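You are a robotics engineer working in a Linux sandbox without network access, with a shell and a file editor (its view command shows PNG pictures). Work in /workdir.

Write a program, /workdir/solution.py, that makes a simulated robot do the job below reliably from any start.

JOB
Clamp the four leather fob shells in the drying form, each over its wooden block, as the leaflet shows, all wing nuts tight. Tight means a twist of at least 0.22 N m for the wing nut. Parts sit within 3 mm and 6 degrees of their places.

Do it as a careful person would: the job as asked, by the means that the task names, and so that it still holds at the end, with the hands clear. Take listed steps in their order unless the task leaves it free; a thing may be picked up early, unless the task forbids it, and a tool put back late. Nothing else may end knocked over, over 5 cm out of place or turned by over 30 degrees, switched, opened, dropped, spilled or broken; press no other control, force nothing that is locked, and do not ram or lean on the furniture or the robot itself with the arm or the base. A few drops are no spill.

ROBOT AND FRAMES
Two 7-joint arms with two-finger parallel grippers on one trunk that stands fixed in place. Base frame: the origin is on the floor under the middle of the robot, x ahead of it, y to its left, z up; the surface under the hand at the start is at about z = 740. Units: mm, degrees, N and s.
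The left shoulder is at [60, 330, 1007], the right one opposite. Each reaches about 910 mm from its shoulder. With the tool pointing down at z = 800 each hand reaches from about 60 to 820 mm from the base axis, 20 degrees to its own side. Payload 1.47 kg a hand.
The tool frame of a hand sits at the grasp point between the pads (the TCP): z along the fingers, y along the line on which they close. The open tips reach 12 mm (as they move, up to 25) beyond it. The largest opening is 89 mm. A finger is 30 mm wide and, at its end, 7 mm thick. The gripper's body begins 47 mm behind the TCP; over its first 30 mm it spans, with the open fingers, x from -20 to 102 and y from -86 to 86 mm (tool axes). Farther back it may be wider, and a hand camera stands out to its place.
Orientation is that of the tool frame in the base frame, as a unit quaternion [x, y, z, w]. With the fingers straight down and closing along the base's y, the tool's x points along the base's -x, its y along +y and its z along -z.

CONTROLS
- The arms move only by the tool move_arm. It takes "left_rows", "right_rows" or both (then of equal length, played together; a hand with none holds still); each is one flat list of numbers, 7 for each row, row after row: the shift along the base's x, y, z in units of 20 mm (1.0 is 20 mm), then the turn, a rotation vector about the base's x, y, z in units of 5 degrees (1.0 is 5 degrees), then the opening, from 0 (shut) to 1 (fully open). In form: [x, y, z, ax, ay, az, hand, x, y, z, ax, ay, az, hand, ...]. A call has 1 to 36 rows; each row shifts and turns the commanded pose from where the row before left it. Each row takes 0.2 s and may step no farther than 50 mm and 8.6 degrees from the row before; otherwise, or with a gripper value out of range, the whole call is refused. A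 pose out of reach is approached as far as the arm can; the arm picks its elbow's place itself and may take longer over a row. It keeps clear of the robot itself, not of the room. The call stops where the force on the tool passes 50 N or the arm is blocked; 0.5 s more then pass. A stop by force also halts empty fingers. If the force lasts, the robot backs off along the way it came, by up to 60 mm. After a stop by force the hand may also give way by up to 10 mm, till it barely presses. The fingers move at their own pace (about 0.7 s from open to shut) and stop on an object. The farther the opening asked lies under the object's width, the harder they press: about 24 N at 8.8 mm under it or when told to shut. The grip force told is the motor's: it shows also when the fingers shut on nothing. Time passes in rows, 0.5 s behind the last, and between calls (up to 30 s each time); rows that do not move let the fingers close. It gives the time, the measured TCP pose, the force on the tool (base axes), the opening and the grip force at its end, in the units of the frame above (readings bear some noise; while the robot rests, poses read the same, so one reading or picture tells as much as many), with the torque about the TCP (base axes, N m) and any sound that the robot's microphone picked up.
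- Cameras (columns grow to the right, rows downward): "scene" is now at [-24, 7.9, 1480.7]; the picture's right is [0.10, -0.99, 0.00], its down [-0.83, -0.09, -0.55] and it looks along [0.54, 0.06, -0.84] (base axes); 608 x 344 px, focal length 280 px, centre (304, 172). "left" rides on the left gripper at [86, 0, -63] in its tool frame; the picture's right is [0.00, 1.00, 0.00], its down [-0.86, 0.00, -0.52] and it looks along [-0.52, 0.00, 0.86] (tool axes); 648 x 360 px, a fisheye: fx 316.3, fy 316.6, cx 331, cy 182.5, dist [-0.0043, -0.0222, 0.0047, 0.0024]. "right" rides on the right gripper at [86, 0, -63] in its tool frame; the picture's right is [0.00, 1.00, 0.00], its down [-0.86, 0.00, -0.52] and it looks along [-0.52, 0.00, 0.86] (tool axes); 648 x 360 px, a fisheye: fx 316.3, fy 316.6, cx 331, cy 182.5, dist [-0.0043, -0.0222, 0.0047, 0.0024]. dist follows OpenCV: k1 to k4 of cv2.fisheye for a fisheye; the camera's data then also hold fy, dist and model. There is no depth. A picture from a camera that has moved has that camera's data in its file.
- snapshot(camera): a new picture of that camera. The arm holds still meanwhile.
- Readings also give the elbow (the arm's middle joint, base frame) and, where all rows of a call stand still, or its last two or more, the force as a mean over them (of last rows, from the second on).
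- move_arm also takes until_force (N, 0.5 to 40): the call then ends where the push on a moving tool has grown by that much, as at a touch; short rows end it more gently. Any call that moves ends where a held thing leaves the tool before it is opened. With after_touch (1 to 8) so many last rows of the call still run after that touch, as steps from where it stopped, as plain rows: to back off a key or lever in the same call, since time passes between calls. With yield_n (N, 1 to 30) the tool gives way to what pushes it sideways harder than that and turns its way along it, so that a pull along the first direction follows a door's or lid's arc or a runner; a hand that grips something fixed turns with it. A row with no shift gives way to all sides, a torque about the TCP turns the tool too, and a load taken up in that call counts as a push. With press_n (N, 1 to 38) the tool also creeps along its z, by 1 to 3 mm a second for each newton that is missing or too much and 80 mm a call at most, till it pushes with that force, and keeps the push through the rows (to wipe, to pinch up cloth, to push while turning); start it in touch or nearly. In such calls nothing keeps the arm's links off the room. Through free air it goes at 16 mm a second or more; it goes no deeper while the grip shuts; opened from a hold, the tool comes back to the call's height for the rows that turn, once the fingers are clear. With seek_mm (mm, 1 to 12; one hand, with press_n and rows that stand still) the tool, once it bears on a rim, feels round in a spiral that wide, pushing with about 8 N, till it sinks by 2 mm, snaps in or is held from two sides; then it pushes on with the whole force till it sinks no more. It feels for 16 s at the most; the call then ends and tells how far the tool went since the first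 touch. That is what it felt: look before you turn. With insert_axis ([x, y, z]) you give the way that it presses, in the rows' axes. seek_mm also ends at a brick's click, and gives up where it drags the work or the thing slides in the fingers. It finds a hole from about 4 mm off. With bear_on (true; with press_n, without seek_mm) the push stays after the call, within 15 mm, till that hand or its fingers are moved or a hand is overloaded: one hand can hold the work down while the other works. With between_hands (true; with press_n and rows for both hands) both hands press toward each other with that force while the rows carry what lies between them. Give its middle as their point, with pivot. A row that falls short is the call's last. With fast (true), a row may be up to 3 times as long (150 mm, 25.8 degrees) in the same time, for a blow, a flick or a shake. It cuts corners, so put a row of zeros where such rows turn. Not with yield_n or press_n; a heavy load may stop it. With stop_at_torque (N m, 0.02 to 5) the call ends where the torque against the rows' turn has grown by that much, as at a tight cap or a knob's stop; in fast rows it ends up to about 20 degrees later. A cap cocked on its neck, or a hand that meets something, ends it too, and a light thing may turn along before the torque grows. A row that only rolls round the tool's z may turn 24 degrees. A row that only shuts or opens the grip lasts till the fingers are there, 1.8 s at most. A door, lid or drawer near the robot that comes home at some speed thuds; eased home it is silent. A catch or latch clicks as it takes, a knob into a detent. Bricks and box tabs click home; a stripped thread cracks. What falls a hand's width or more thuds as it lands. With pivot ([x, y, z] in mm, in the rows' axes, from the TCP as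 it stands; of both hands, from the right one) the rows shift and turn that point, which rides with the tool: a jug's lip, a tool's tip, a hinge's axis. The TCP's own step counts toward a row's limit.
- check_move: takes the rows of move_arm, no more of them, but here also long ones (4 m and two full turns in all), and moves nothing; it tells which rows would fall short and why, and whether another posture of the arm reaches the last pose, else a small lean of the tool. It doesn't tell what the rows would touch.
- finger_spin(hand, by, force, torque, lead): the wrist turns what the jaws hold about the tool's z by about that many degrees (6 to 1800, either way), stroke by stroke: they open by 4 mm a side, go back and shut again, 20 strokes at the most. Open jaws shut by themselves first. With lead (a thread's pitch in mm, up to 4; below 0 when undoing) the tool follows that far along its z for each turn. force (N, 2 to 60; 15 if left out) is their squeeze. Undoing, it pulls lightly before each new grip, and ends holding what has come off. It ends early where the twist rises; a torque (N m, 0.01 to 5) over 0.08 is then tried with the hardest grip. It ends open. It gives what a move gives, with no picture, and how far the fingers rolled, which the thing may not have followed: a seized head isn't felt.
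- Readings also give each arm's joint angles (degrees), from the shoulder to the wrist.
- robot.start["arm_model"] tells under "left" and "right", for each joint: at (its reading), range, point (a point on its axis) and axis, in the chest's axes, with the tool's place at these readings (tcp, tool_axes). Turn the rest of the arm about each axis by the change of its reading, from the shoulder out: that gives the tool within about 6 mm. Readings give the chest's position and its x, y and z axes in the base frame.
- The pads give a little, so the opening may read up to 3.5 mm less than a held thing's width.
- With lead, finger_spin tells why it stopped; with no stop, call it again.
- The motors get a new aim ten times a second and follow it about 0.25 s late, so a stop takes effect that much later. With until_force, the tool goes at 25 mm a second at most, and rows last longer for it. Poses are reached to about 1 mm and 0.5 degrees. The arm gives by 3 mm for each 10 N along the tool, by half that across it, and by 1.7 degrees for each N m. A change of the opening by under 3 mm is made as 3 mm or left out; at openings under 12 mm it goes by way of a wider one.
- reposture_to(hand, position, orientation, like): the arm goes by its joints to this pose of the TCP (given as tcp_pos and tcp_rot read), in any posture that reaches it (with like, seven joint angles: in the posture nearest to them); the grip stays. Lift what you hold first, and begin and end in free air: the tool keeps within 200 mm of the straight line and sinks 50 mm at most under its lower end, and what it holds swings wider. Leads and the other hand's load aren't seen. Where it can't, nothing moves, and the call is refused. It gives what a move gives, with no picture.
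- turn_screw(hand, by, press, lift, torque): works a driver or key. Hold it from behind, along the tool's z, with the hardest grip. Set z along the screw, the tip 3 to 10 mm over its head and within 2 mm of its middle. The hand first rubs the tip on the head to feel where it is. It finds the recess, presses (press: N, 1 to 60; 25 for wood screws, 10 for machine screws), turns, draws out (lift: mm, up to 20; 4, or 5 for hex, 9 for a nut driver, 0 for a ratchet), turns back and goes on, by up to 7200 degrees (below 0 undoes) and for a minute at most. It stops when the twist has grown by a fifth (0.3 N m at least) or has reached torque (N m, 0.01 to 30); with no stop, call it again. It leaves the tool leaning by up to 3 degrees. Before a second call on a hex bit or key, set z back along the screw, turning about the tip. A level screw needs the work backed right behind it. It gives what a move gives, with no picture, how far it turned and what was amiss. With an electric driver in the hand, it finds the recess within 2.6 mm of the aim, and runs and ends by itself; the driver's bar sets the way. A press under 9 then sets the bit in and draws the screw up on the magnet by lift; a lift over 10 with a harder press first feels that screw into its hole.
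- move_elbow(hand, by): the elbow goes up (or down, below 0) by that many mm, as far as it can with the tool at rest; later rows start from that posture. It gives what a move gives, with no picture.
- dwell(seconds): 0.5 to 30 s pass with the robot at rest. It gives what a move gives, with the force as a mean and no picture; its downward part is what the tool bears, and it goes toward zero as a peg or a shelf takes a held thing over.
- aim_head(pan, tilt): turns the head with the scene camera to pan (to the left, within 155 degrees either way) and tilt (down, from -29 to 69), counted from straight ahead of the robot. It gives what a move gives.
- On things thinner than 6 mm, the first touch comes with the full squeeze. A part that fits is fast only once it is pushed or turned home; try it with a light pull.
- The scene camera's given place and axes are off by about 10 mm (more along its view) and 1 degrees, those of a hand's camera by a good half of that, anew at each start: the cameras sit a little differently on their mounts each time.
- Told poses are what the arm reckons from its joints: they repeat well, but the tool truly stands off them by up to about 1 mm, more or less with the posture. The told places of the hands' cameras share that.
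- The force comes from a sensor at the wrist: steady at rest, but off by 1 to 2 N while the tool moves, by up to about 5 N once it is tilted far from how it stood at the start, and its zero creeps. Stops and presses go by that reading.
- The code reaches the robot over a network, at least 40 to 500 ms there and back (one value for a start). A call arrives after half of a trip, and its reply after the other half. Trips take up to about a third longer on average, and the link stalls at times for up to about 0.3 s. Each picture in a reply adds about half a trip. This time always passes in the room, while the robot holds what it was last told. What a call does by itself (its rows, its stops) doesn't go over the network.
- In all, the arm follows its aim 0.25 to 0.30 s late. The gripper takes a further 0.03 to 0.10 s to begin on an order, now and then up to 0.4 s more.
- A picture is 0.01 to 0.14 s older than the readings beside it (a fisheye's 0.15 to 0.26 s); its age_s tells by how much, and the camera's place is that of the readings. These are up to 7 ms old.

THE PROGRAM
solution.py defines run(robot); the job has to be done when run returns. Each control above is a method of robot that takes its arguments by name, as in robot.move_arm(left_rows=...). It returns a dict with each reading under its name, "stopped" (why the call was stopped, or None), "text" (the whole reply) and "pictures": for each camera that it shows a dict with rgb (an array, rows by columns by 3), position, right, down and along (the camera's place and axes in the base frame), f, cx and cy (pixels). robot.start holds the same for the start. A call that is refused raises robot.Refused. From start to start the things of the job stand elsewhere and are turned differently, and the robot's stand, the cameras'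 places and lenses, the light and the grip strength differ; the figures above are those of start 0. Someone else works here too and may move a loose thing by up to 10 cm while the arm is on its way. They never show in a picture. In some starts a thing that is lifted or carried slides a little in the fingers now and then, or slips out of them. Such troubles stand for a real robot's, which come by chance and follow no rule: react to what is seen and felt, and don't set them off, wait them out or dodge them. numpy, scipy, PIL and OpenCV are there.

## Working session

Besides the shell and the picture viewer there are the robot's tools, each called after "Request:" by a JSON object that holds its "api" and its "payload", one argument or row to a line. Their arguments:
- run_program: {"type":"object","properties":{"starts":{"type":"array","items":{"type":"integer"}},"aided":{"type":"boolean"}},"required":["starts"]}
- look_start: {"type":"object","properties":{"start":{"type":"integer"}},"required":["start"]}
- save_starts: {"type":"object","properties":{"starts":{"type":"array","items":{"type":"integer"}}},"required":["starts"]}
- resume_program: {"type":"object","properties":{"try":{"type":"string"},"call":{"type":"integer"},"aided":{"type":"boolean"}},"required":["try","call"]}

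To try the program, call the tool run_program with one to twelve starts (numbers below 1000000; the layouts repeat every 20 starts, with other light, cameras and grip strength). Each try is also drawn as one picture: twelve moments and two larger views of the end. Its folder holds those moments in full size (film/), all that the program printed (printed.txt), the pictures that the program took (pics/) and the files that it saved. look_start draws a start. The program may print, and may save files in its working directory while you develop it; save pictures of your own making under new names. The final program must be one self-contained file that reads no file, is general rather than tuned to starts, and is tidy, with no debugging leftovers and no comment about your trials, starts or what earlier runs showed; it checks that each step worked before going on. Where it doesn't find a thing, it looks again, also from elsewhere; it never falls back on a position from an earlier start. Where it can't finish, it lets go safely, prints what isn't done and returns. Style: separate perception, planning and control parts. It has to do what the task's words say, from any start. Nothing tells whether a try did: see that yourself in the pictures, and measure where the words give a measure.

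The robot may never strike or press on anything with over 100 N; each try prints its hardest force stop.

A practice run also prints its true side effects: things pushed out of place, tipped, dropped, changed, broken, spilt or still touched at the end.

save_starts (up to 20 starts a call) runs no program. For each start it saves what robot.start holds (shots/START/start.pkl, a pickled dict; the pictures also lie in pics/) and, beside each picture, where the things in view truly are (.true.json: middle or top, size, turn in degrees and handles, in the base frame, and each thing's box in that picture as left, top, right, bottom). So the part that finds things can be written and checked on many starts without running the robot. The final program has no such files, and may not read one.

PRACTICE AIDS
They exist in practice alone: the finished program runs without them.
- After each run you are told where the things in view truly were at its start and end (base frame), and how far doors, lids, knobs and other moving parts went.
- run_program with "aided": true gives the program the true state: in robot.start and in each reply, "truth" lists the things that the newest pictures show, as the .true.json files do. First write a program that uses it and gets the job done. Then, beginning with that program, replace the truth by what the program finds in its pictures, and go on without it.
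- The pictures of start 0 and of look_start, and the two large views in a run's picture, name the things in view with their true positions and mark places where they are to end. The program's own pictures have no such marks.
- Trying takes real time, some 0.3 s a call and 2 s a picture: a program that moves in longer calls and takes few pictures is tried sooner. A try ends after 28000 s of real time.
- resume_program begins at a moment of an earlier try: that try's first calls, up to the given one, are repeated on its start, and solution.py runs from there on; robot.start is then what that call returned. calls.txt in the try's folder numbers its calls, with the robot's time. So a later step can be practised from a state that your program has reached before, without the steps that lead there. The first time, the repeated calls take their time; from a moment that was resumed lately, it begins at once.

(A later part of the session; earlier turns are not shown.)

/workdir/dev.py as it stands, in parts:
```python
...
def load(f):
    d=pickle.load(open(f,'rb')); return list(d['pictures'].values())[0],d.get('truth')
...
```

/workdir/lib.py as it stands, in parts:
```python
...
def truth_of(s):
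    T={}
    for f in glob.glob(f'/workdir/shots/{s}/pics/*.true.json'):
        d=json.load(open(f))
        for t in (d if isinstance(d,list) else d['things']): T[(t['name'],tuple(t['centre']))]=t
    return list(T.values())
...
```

View /workdir/v/m.png

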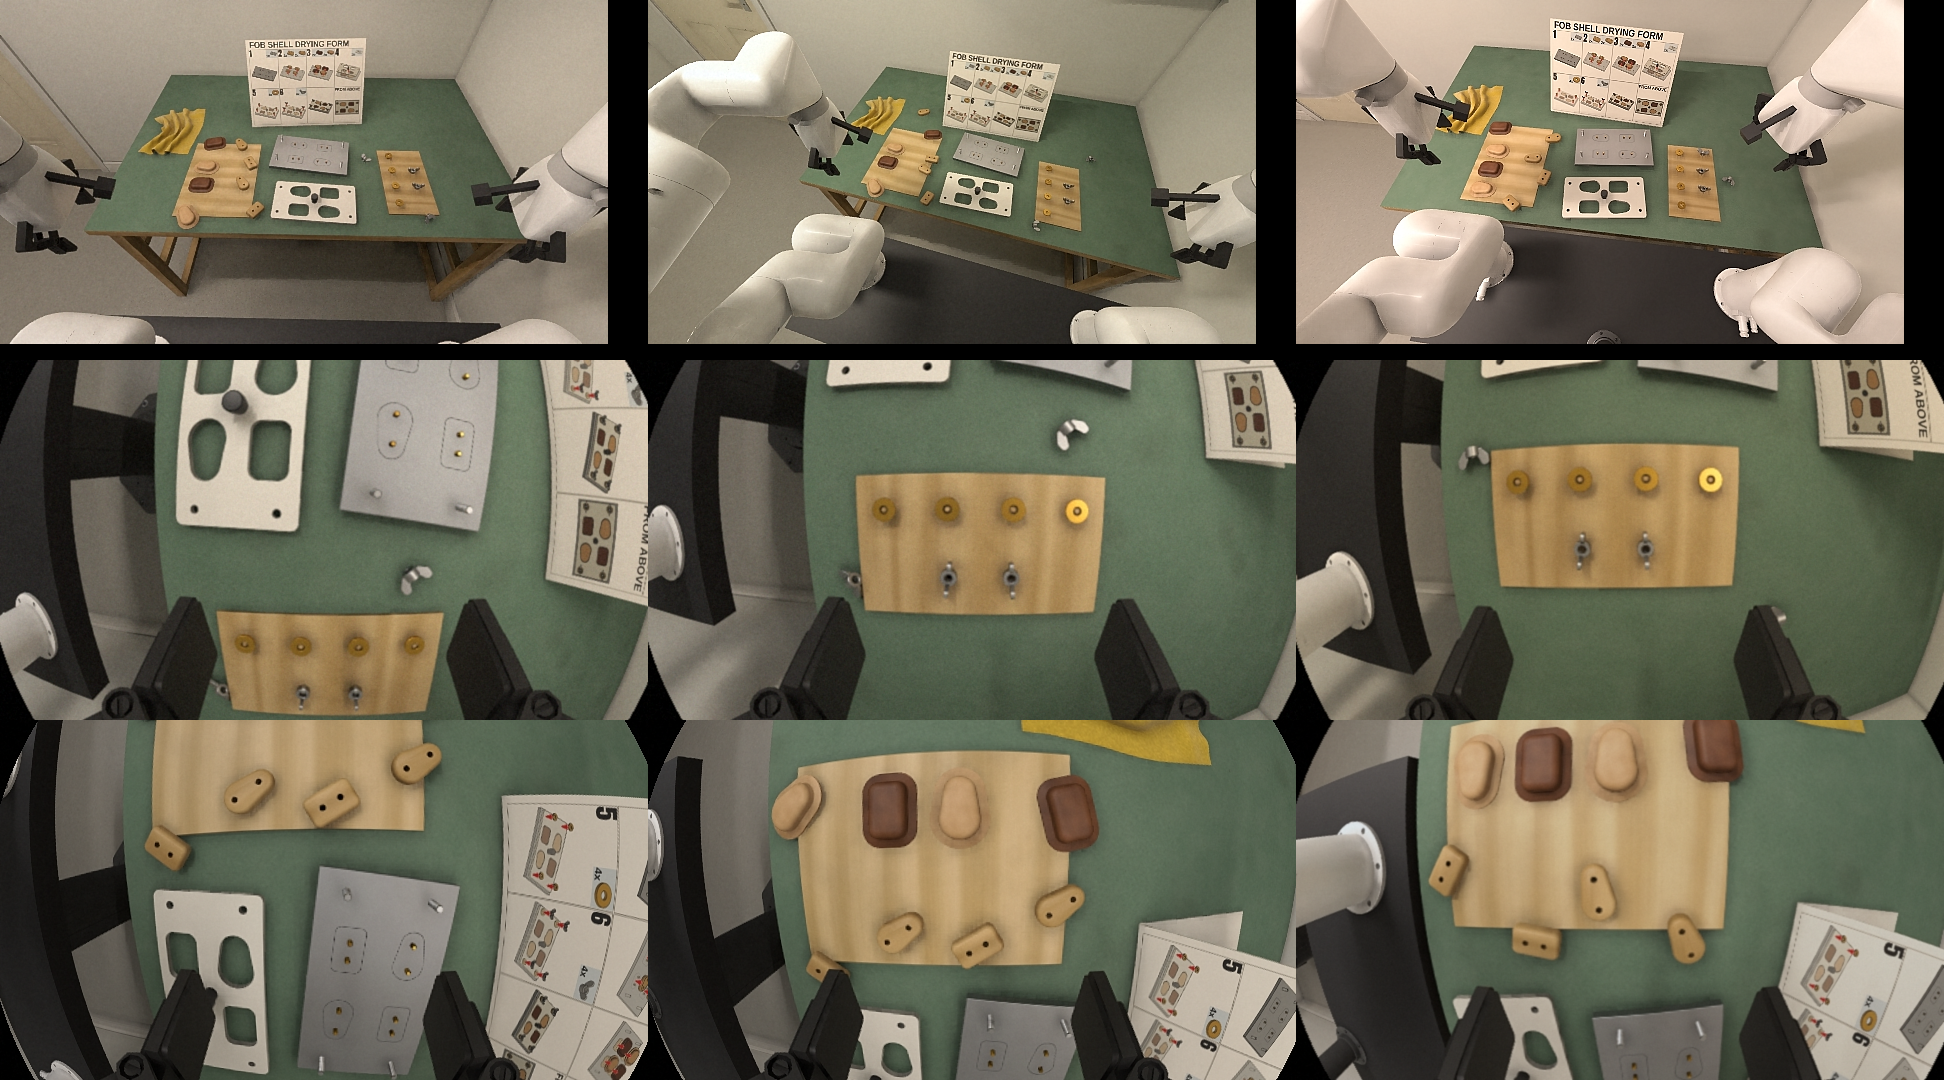

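```bash
cd /workdir && ls runs/009_start21/pics | head -8; head -12 runs/009_start21/calls.txt | cut -c1-200; python3 - <<'E'
import pickle,glob
d=pickle.load(open('shots/0/start.pkl','rb'))
print([j['range'] for j in d['arm_model']['right']['joints']] if 'joints' in d['arm_model']['right'] else d['arm_model']['right'].keys())
print([k for k in d.keys()])
from lib import *
for s in range(20):
    t=truth_of(s) if not 1<=s<=12 else (lambda t:list(t.values()) if isinstance(t,dict) else t)(pickle.load(open(f'v/truth{s+20}.pk','rb')))
    b=[x for x in t if x['name']=='drying form base']
    print(s,len(t),b and (b[0]['centre'][:2],b[0]['yaw']),[(x['centre'],x['tilt']) for x in t if x['name']=='wing nut' and x['tilt']>3])
E
grep -n "seen\|>>\|seek\|stroke\|regrip\|touch" runs/008_start0/printed.txt | cut -c1-260 | head -40
```

```text
000_left.json
000_left.png
000_right.json
000_right.png
000_scene.json
000_scene.png
006_scene.json
006_scene.png
1 1.5 s move_elbow
2 2.4 s move_elbow
3 9.9 s move_arm
4 13.7 s move_arm
5 13.7 s snapshot
6 17.1 s move_arm
7 17.1 s snapshot
8 20.6 s move_arm
9 20.6 s snapshot
10 24.0 s move_arm
11 24.1 s snapshot
12 27.3 s move_arm
dict_keys(['at', 'range', 'point', 'axis', 'slides', 'tcp', 'tool_axes'])
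['stopped', 'text', 'time_s', 'left_tcp_pos', 'left_tcp_rot', 'left_ft_force', 'left_ft_torque', 'left_finger_gap', 'left_grip_force', 'left_joint angles', 'left_elbow', 'right_tcp_pos', 'right_tcp_rot', 'right_ft_force', 'right_ft_torque', 'right_finger_gap', 'right_grip_force', 'right_joint angles', 'right_elbow', 'chest position', 'chest axes', 'head pan, tilt', 'pictures', 'arm_model']
0 16 ([544.0, -43.0], -95.0) [([415.0, -462.0, 748.0], 90)]
1 16 ([479.0, -104.0], -86.0) [([396.0, -518.0, 748.0], 90)]
2 16 ([476.0, 31.0], -84.0) [([488.0, -271.0, 754.0], 90)]
3 18 ([590.0, 53.0], -89.0) [([440.0, -343.0, 748.0], 90)]
4 17 ([629.0, 103.0], -94.0) [([450.0, -299.0, 748.0], 90)]
5 16 ([679.0, -20.0], -97.0) [([438.0, -370.0, 747.0], 121)]
6 18 ([513.0, 63.0], -87.0) [([513.0, -292.0, 754.0], 90), ([478.0, -109.0, 748.0], 90)]
7 18 ([591.0, 46.0], -95.0) [([330.0, -160.0, 748.0], 90), ([672.0, -351.0, 748.0], 90)]
8 16 ([592.0, 70.0], -97.0) [([388.0, -119.0, 748.0], 90)]
9 16 ([543.0, 68.0], -84.0) [([391.0, -370.0, 748.0], 90)]
10 20 ([598.0, -59.0], -88.0) [([307.0, -316.0, 748.0], 90), ([410.0, -472.0, 748.0], 90)]
11 16 ([471.0, 45.0], -94.0) [([272.0, -92.0, 748.0], 90)]
12 16 ([515.0, -102.0], -96.0) [([602.0, -420.0, 748.0], 90)]
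13 16 ([478.0, 56.0], -95.0) [([461.0, -297.0, 754.0], 90)]
14 16 ([613.0, 92.0], -91.0) [([429.0, -313.0, 748.0], 90)]
15 16 ([543.0, -29.0], -97.0) [([590.0, -218.0, 748.0], 90)]
16 16 ([522.0, 77.0], -92.0) [([338.0, -83.0, 748.0], 90)]
17 16 ([533.0, 81.0], -89.0) [([450.0, -429.0, 748.0], 90)]
18 16 ([536.0, -4.0], -88.0) [([577.0, -383.0, 748.0], 90)]
19 16 ([587.0, 67.0], -89.0) [([415.0, -113.0, 748.0], 90)]
9:[302.7] right touch p [ 490.08 -146.99  810.81] face 109.9 gap 23.1 grip 23.5 F [-0.4 -1.   0. ] T [ 0.13 -0.04  0.01] q7 -85.7 stopped in row 2 (right hand): the force on the tool changed by as much as was asked; the commanded pose now lies on the row's lin
11:   >> right joints allow a turn about the tool's z of: [300.0, -100.0] | the right tool went since the first touch: [-2.3, 2.1, -16.5] | stopped in row 2 (right hand): it sank and bears again, or is held from two sides; the commanded pose is now the measure
12:[309.0] right seek p [ 488.48 -144.39  793.81] face 109.9 gap 23.1 grip 23.7 F [-0.1 -0.1  0.1] T [ 0.12 -0.01  0.01] q7 -85.6 stopped in row 2 (right hand): it sank and bears again, or is held from two sides; the commanded pose is now the measured one 
14:seen [  -0.64   -1.38    1.6    -3.06   -0.52 -157.75]
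23:[327.6] right touch p [ 581.59 -153.53  808.7 ] face 110.1 gap 23.7 grip 24.1 F [-0.1 -0.6  0.3] T [ 0.09 -0.01  0.01] q7 -94.2 stopped in row 2 (right hand): the force on the tool changed by as much as was asked; the commanded pose now lies on the row's li
25:   >> right joints allow a turn about the tool's z of: [300.0, -120.0] | the right tool went since the first touch: [-3.7, 1.5, -15.0] | stopped in row 2 (right hand): it sank and bears again, or is held from two sides; the commanded pose is now the measure
26:[333.6] right seek p [ 577.99 -151.73  793.7 ] face 110.2 gap 23.1 grip 23.9 F [ 0.  -0.8  0.6] T [ 0.1  -0.01 -0.01] q7 -93.6 stopped in row 2 (right hand): it sank and bears again, or is held from two sides; the commanded pose is now the measured one 
28:seen [  -1.64   -1.51    2.21   -5.2    -3.01 -154.92]
37:[358.2] right touch p [ 489.97 -147.65  816.07] face 149.9 gap 0.0 grip 19.1 F [-0.4 -0.7  0.4] T [ 0.09 -0.07  0.  ] q7 -133.1 None 
39:   >> right joints allow a turn about the tool's z of: [340.0, -50.0] | the right tool went since the first touch: [0.3, 0.2, 0.0] {'stopped': None, "right joints allow a turn about the tool's z of": [340.0, -50.0], 'the right tool went since the first touc
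40:[376.2] right seek p [ 490.87 -147.05  808.97] face 149.9 gap 0.0 grip 19.7 F [-2.9 -1.7  7.5] T [0.07 0.08 0.01] q7 -133.5 None 
42:seen [  0.7    0.46  -5.09  -0.79  -0.38 -23.91]
44:   >> fingers rolled: 0.0 | strokes: 0 | stopped: the jaws are shut, and hold nothing {'stopped': 'the jaws are shut, and hold nothing', 'fingers rolled': 0.0, 'strokes': 0}
55:[403.0] right touch p [ 582.18 -153.05  820.62] face 150.1 gap 38.0 grip 23.0 F [-0.3 -0.7  0.4] T [ 0.09 -0.05  0.02] q7 -137.0 stopped in row 3 (right hand): the force on the tool changed by as much as was asked; the commanded pose now lies on the row's l
57:   >> right joints allow a turn about the tool's z of: [340.0, -80.0] | the right tool went since the first touch: [-3.7, 0.4, -5.1] | stopped in row 2 (right hand): it sank and bears again, or is held from two sides; the commanded pose is now the measured 
58:[413.2] right seek p [ 578.38 -152.35  815.42] face 150.2 gap 38.0 grip 23.5 F [-0.4 -1.2  0.7] T [ 0.09 -0.09 -0.01] q7 -136.1 stopped in row 2 (right hand): it sank and bears again, or is held from two sides; the commanded pose is now the measured one 
60:seen [  0.31  -1.34   0.47  -0.65  -0.05 -25.6 ]
62:   >> right joints allow a turn about the tool's z of: [160.0, -260.0] {'stopped': None, "right joints allow a turn about the tool's z of": [160.0, -260.0]}
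63:[416.9] right stroke p [ 578.51 -154.21  814.26] face -30.3 gap 38.0 grip 24.3 F [ 0.  -3.1 -0.2] T [ 0.08 -0.06  0.03] q7 29.1 None 
64:[421.7] right regrip p [ 578.41 -153.81  813.86] face 150.0 gap 38.0 grip 23.7 F [-0.6 -0.8  0.3] T [ 0.07 -0.04  0.  ] q7 -135.8 None 
65:   >> right joints allow a turn about the tool's z of: [160.0, -260.0] {'stopped': None, "right joints allow a turn about the tool's z of": [160.0, -260.0]}
66:[425.3] right stroke p [ 578.41 -153.81  812.96] face -30.4 gap 38.0 grip 23.5 F [-0.1 -3.4  0.1] T [ 0.09 -0.02  0.04] q7 29.3 None 
67:[430.8] right regrip p [ 578.61 -153.71  813.26] face 150.2 gap 38.0 grip 23.5 F [-0.2 -1.1  0.1] T [ 0.12 -0.02  0.  ] q7 -136.1 None 
```

```bash
cd /workdir && python3 - <<'E'
import pickle
d=pickle.load(open('shots/0/start.pkl','rb'))
print(d['arm_model']['right']['range'])
E
sed -n 9,12p runs/008_start0/printed.txt | cut -c1-600; sed -n 30,37p runs/008_start0/printed.txt | cut -c1-400; cat x/e5.py | head -40
```

```text
[[-175.0, 175.0], [-116.0, 118.0], [-175.0, 175.0], [-3.0, 181.0], [-175.0, 175.0], [-95.0, 178.0], [-175.0, 175.0]]
[302.7] right touch p [ 490.08 -146.99  810.81] face 109.9 gap 23.1 grip 23.5 F [-0.4 -1.   0. ] T [ 0.13 -0.04  0.01] q7 -85.7 stopped in row 2 (right hand): the force on the tool changed by as much as was asked; the commanded pose now lies on the row's line, as far along as the tool got 
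at [   1.4     0.68   18.35   -0.07    0.28 -157.9 ]
   >> right joints allow a turn about the tool's z of: [300.0, -100.0] | the right tool went since the first touch: [-2.3, 2.1, -16.5] | stopped in row 2 (right hand): it sank and bears again, or is held from two sides; the commanded pose is now the measured one {'stopped': 'stopped in row 2 (right hand): it sank and bears again, or is held from two sides; the commanded pose is now the measured one', "right joints allow a turn about the tool's z of": [300.0, -100.0], 'the right tool went since the first touch': [-2.3, 2.1, -16.5], 'stopped in row 2 (right hand)': 'it sank and bears again, or i
[309.0] right seek p [ 488.48 -144.39  793.81] face 109.9 gap 23.1 grip 23.7 F [-0.1 -0.1  0.1] T [ 0.12 -0.01  0.01] q7 -85.6 stopped in row 2 (right hand): it sank and bears again, or is held from two sides; the commanded pose is now the measured one 
[345.6] right down p [ 397.01 -358.91  781.18] face -7.1 gap 52.5 grip 0.0 F [-0.1 -0.7  0.2] T [0.09 0.   0.01] q7 3.6 None 
[347.7] right grip p [ 396.71 -359.91  780.98] face -7.2 gap 38.0 grip 23.7 F [-0.1 -0.5  0.1] T [ 0.06 -0.03  0.  ] q7 3.5 None 
[349.2] right lift p [ 396.81 -359.51  840.68] face -7.2 gap 0.0 grip 19.4 F [-0.4 -0.8  0. ] T [ 0.1  -0.06  0.  ] q7 9.4 stopped in row 2 (right hand): the held thing left the tool; the commanded pose is now the measured one 
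held wing nut [ 397.11 -358.86  807.14] yaw 84.89 tilt 1.61 q 0.33 vis 0.29 holes 1.00
H change [ 0.33  0.51 -0.56  1.42  1.13 -2.15]
stud vs frame [-1.07 -0.41 -0.11  0.   -0.   -0.  ] 0.8603084820593725
at [  1.43   0.23   9.37   0.37   0.07 -24.13]
[358.2] right touch p [ 489.97 -147.65  816.07] face 149.9 gap 0.0 grip 19.1 F [-0.4 -0.7  0.4] T [ 0.09 -0.07  0.  ] q7 -133.1 None 
def run(robot):
    R=Arm(robot,'right'); L=Arm(robot,'left')
    for a in (R,L): a.call('move_elbow',hand=a.side,by=100)
    R.travel(hand_pose((330,-400,1020),100),1020)
    fr=calib(L,level_pose(330,-26,740,-97)); z=fr.pose[2,3]
    L.travel(aim_camera((544,-43,756),-140,260,10),930); v=L.look('base'); b=fit(BASE,level_pose(544,-43,z+16,-95),[v],(20,20,.3,.01,.01,30)); show('base',b); b=b.pose
    jobs=[(BLOCK['oval'],(400,147,751),6,0),(BLOCK['square'],(275,201,752),122,1),(BLOCK['oval'],(531,177,753),-36,2),(BLOCK['square'],(466,210,753),-88,3),
          (SHELL['oval'],(466,325,755),90,0),(SHELL['square'],(722,248,749),117,1),(SHELL['oval'],(325,430,749),-92,2),(SHELL['square'],(393,325,755),-90,3)]
    covers=[]
    for n,(shape,c,yaw,k) in enumerate(jobs):
        print('=====',n,shape.name); T=truth_pose(shape,c,yaw); seat=SEATS[k][1]; block='block' in shape.name; oval='oval' in shape.name
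        width=(34.8 if oval else 33)+(0 if block else 6)
        opts=[(max(abs(L.rel(T@G)),abs(L.rel(b@S@G))),i,G,S) for i,(G,S) in enumerate((hand_pose((-8 if oval else 0,0,3.5+fingertip(width)),f),S) for f in (0,180) for S in shape.twins(seat))]
        _,_,G,S=min(opts); print('rel',_)
        s=examine(L,shape,T,facing_of(T@G),f'j{n}')
        H=take(L,s,G,width,f'j{n}')
        b=put(L,shape,H,b,S,13 if block else 17,f'j{n}',covers=covers); covers.append((shape,S))
    print('===== frame')
    s=examine(L,FRAME,fr.pose,-97,'fr',FLAT,230)
    H=take(L,s,hand_pose((0,0,14+fingertip(21)),0),21,'fr')
    b=put(L,FRAME,H,b,level_pose(0,0,2),31,'fr',covers=covers)
    print([t for t in L.truth])
```

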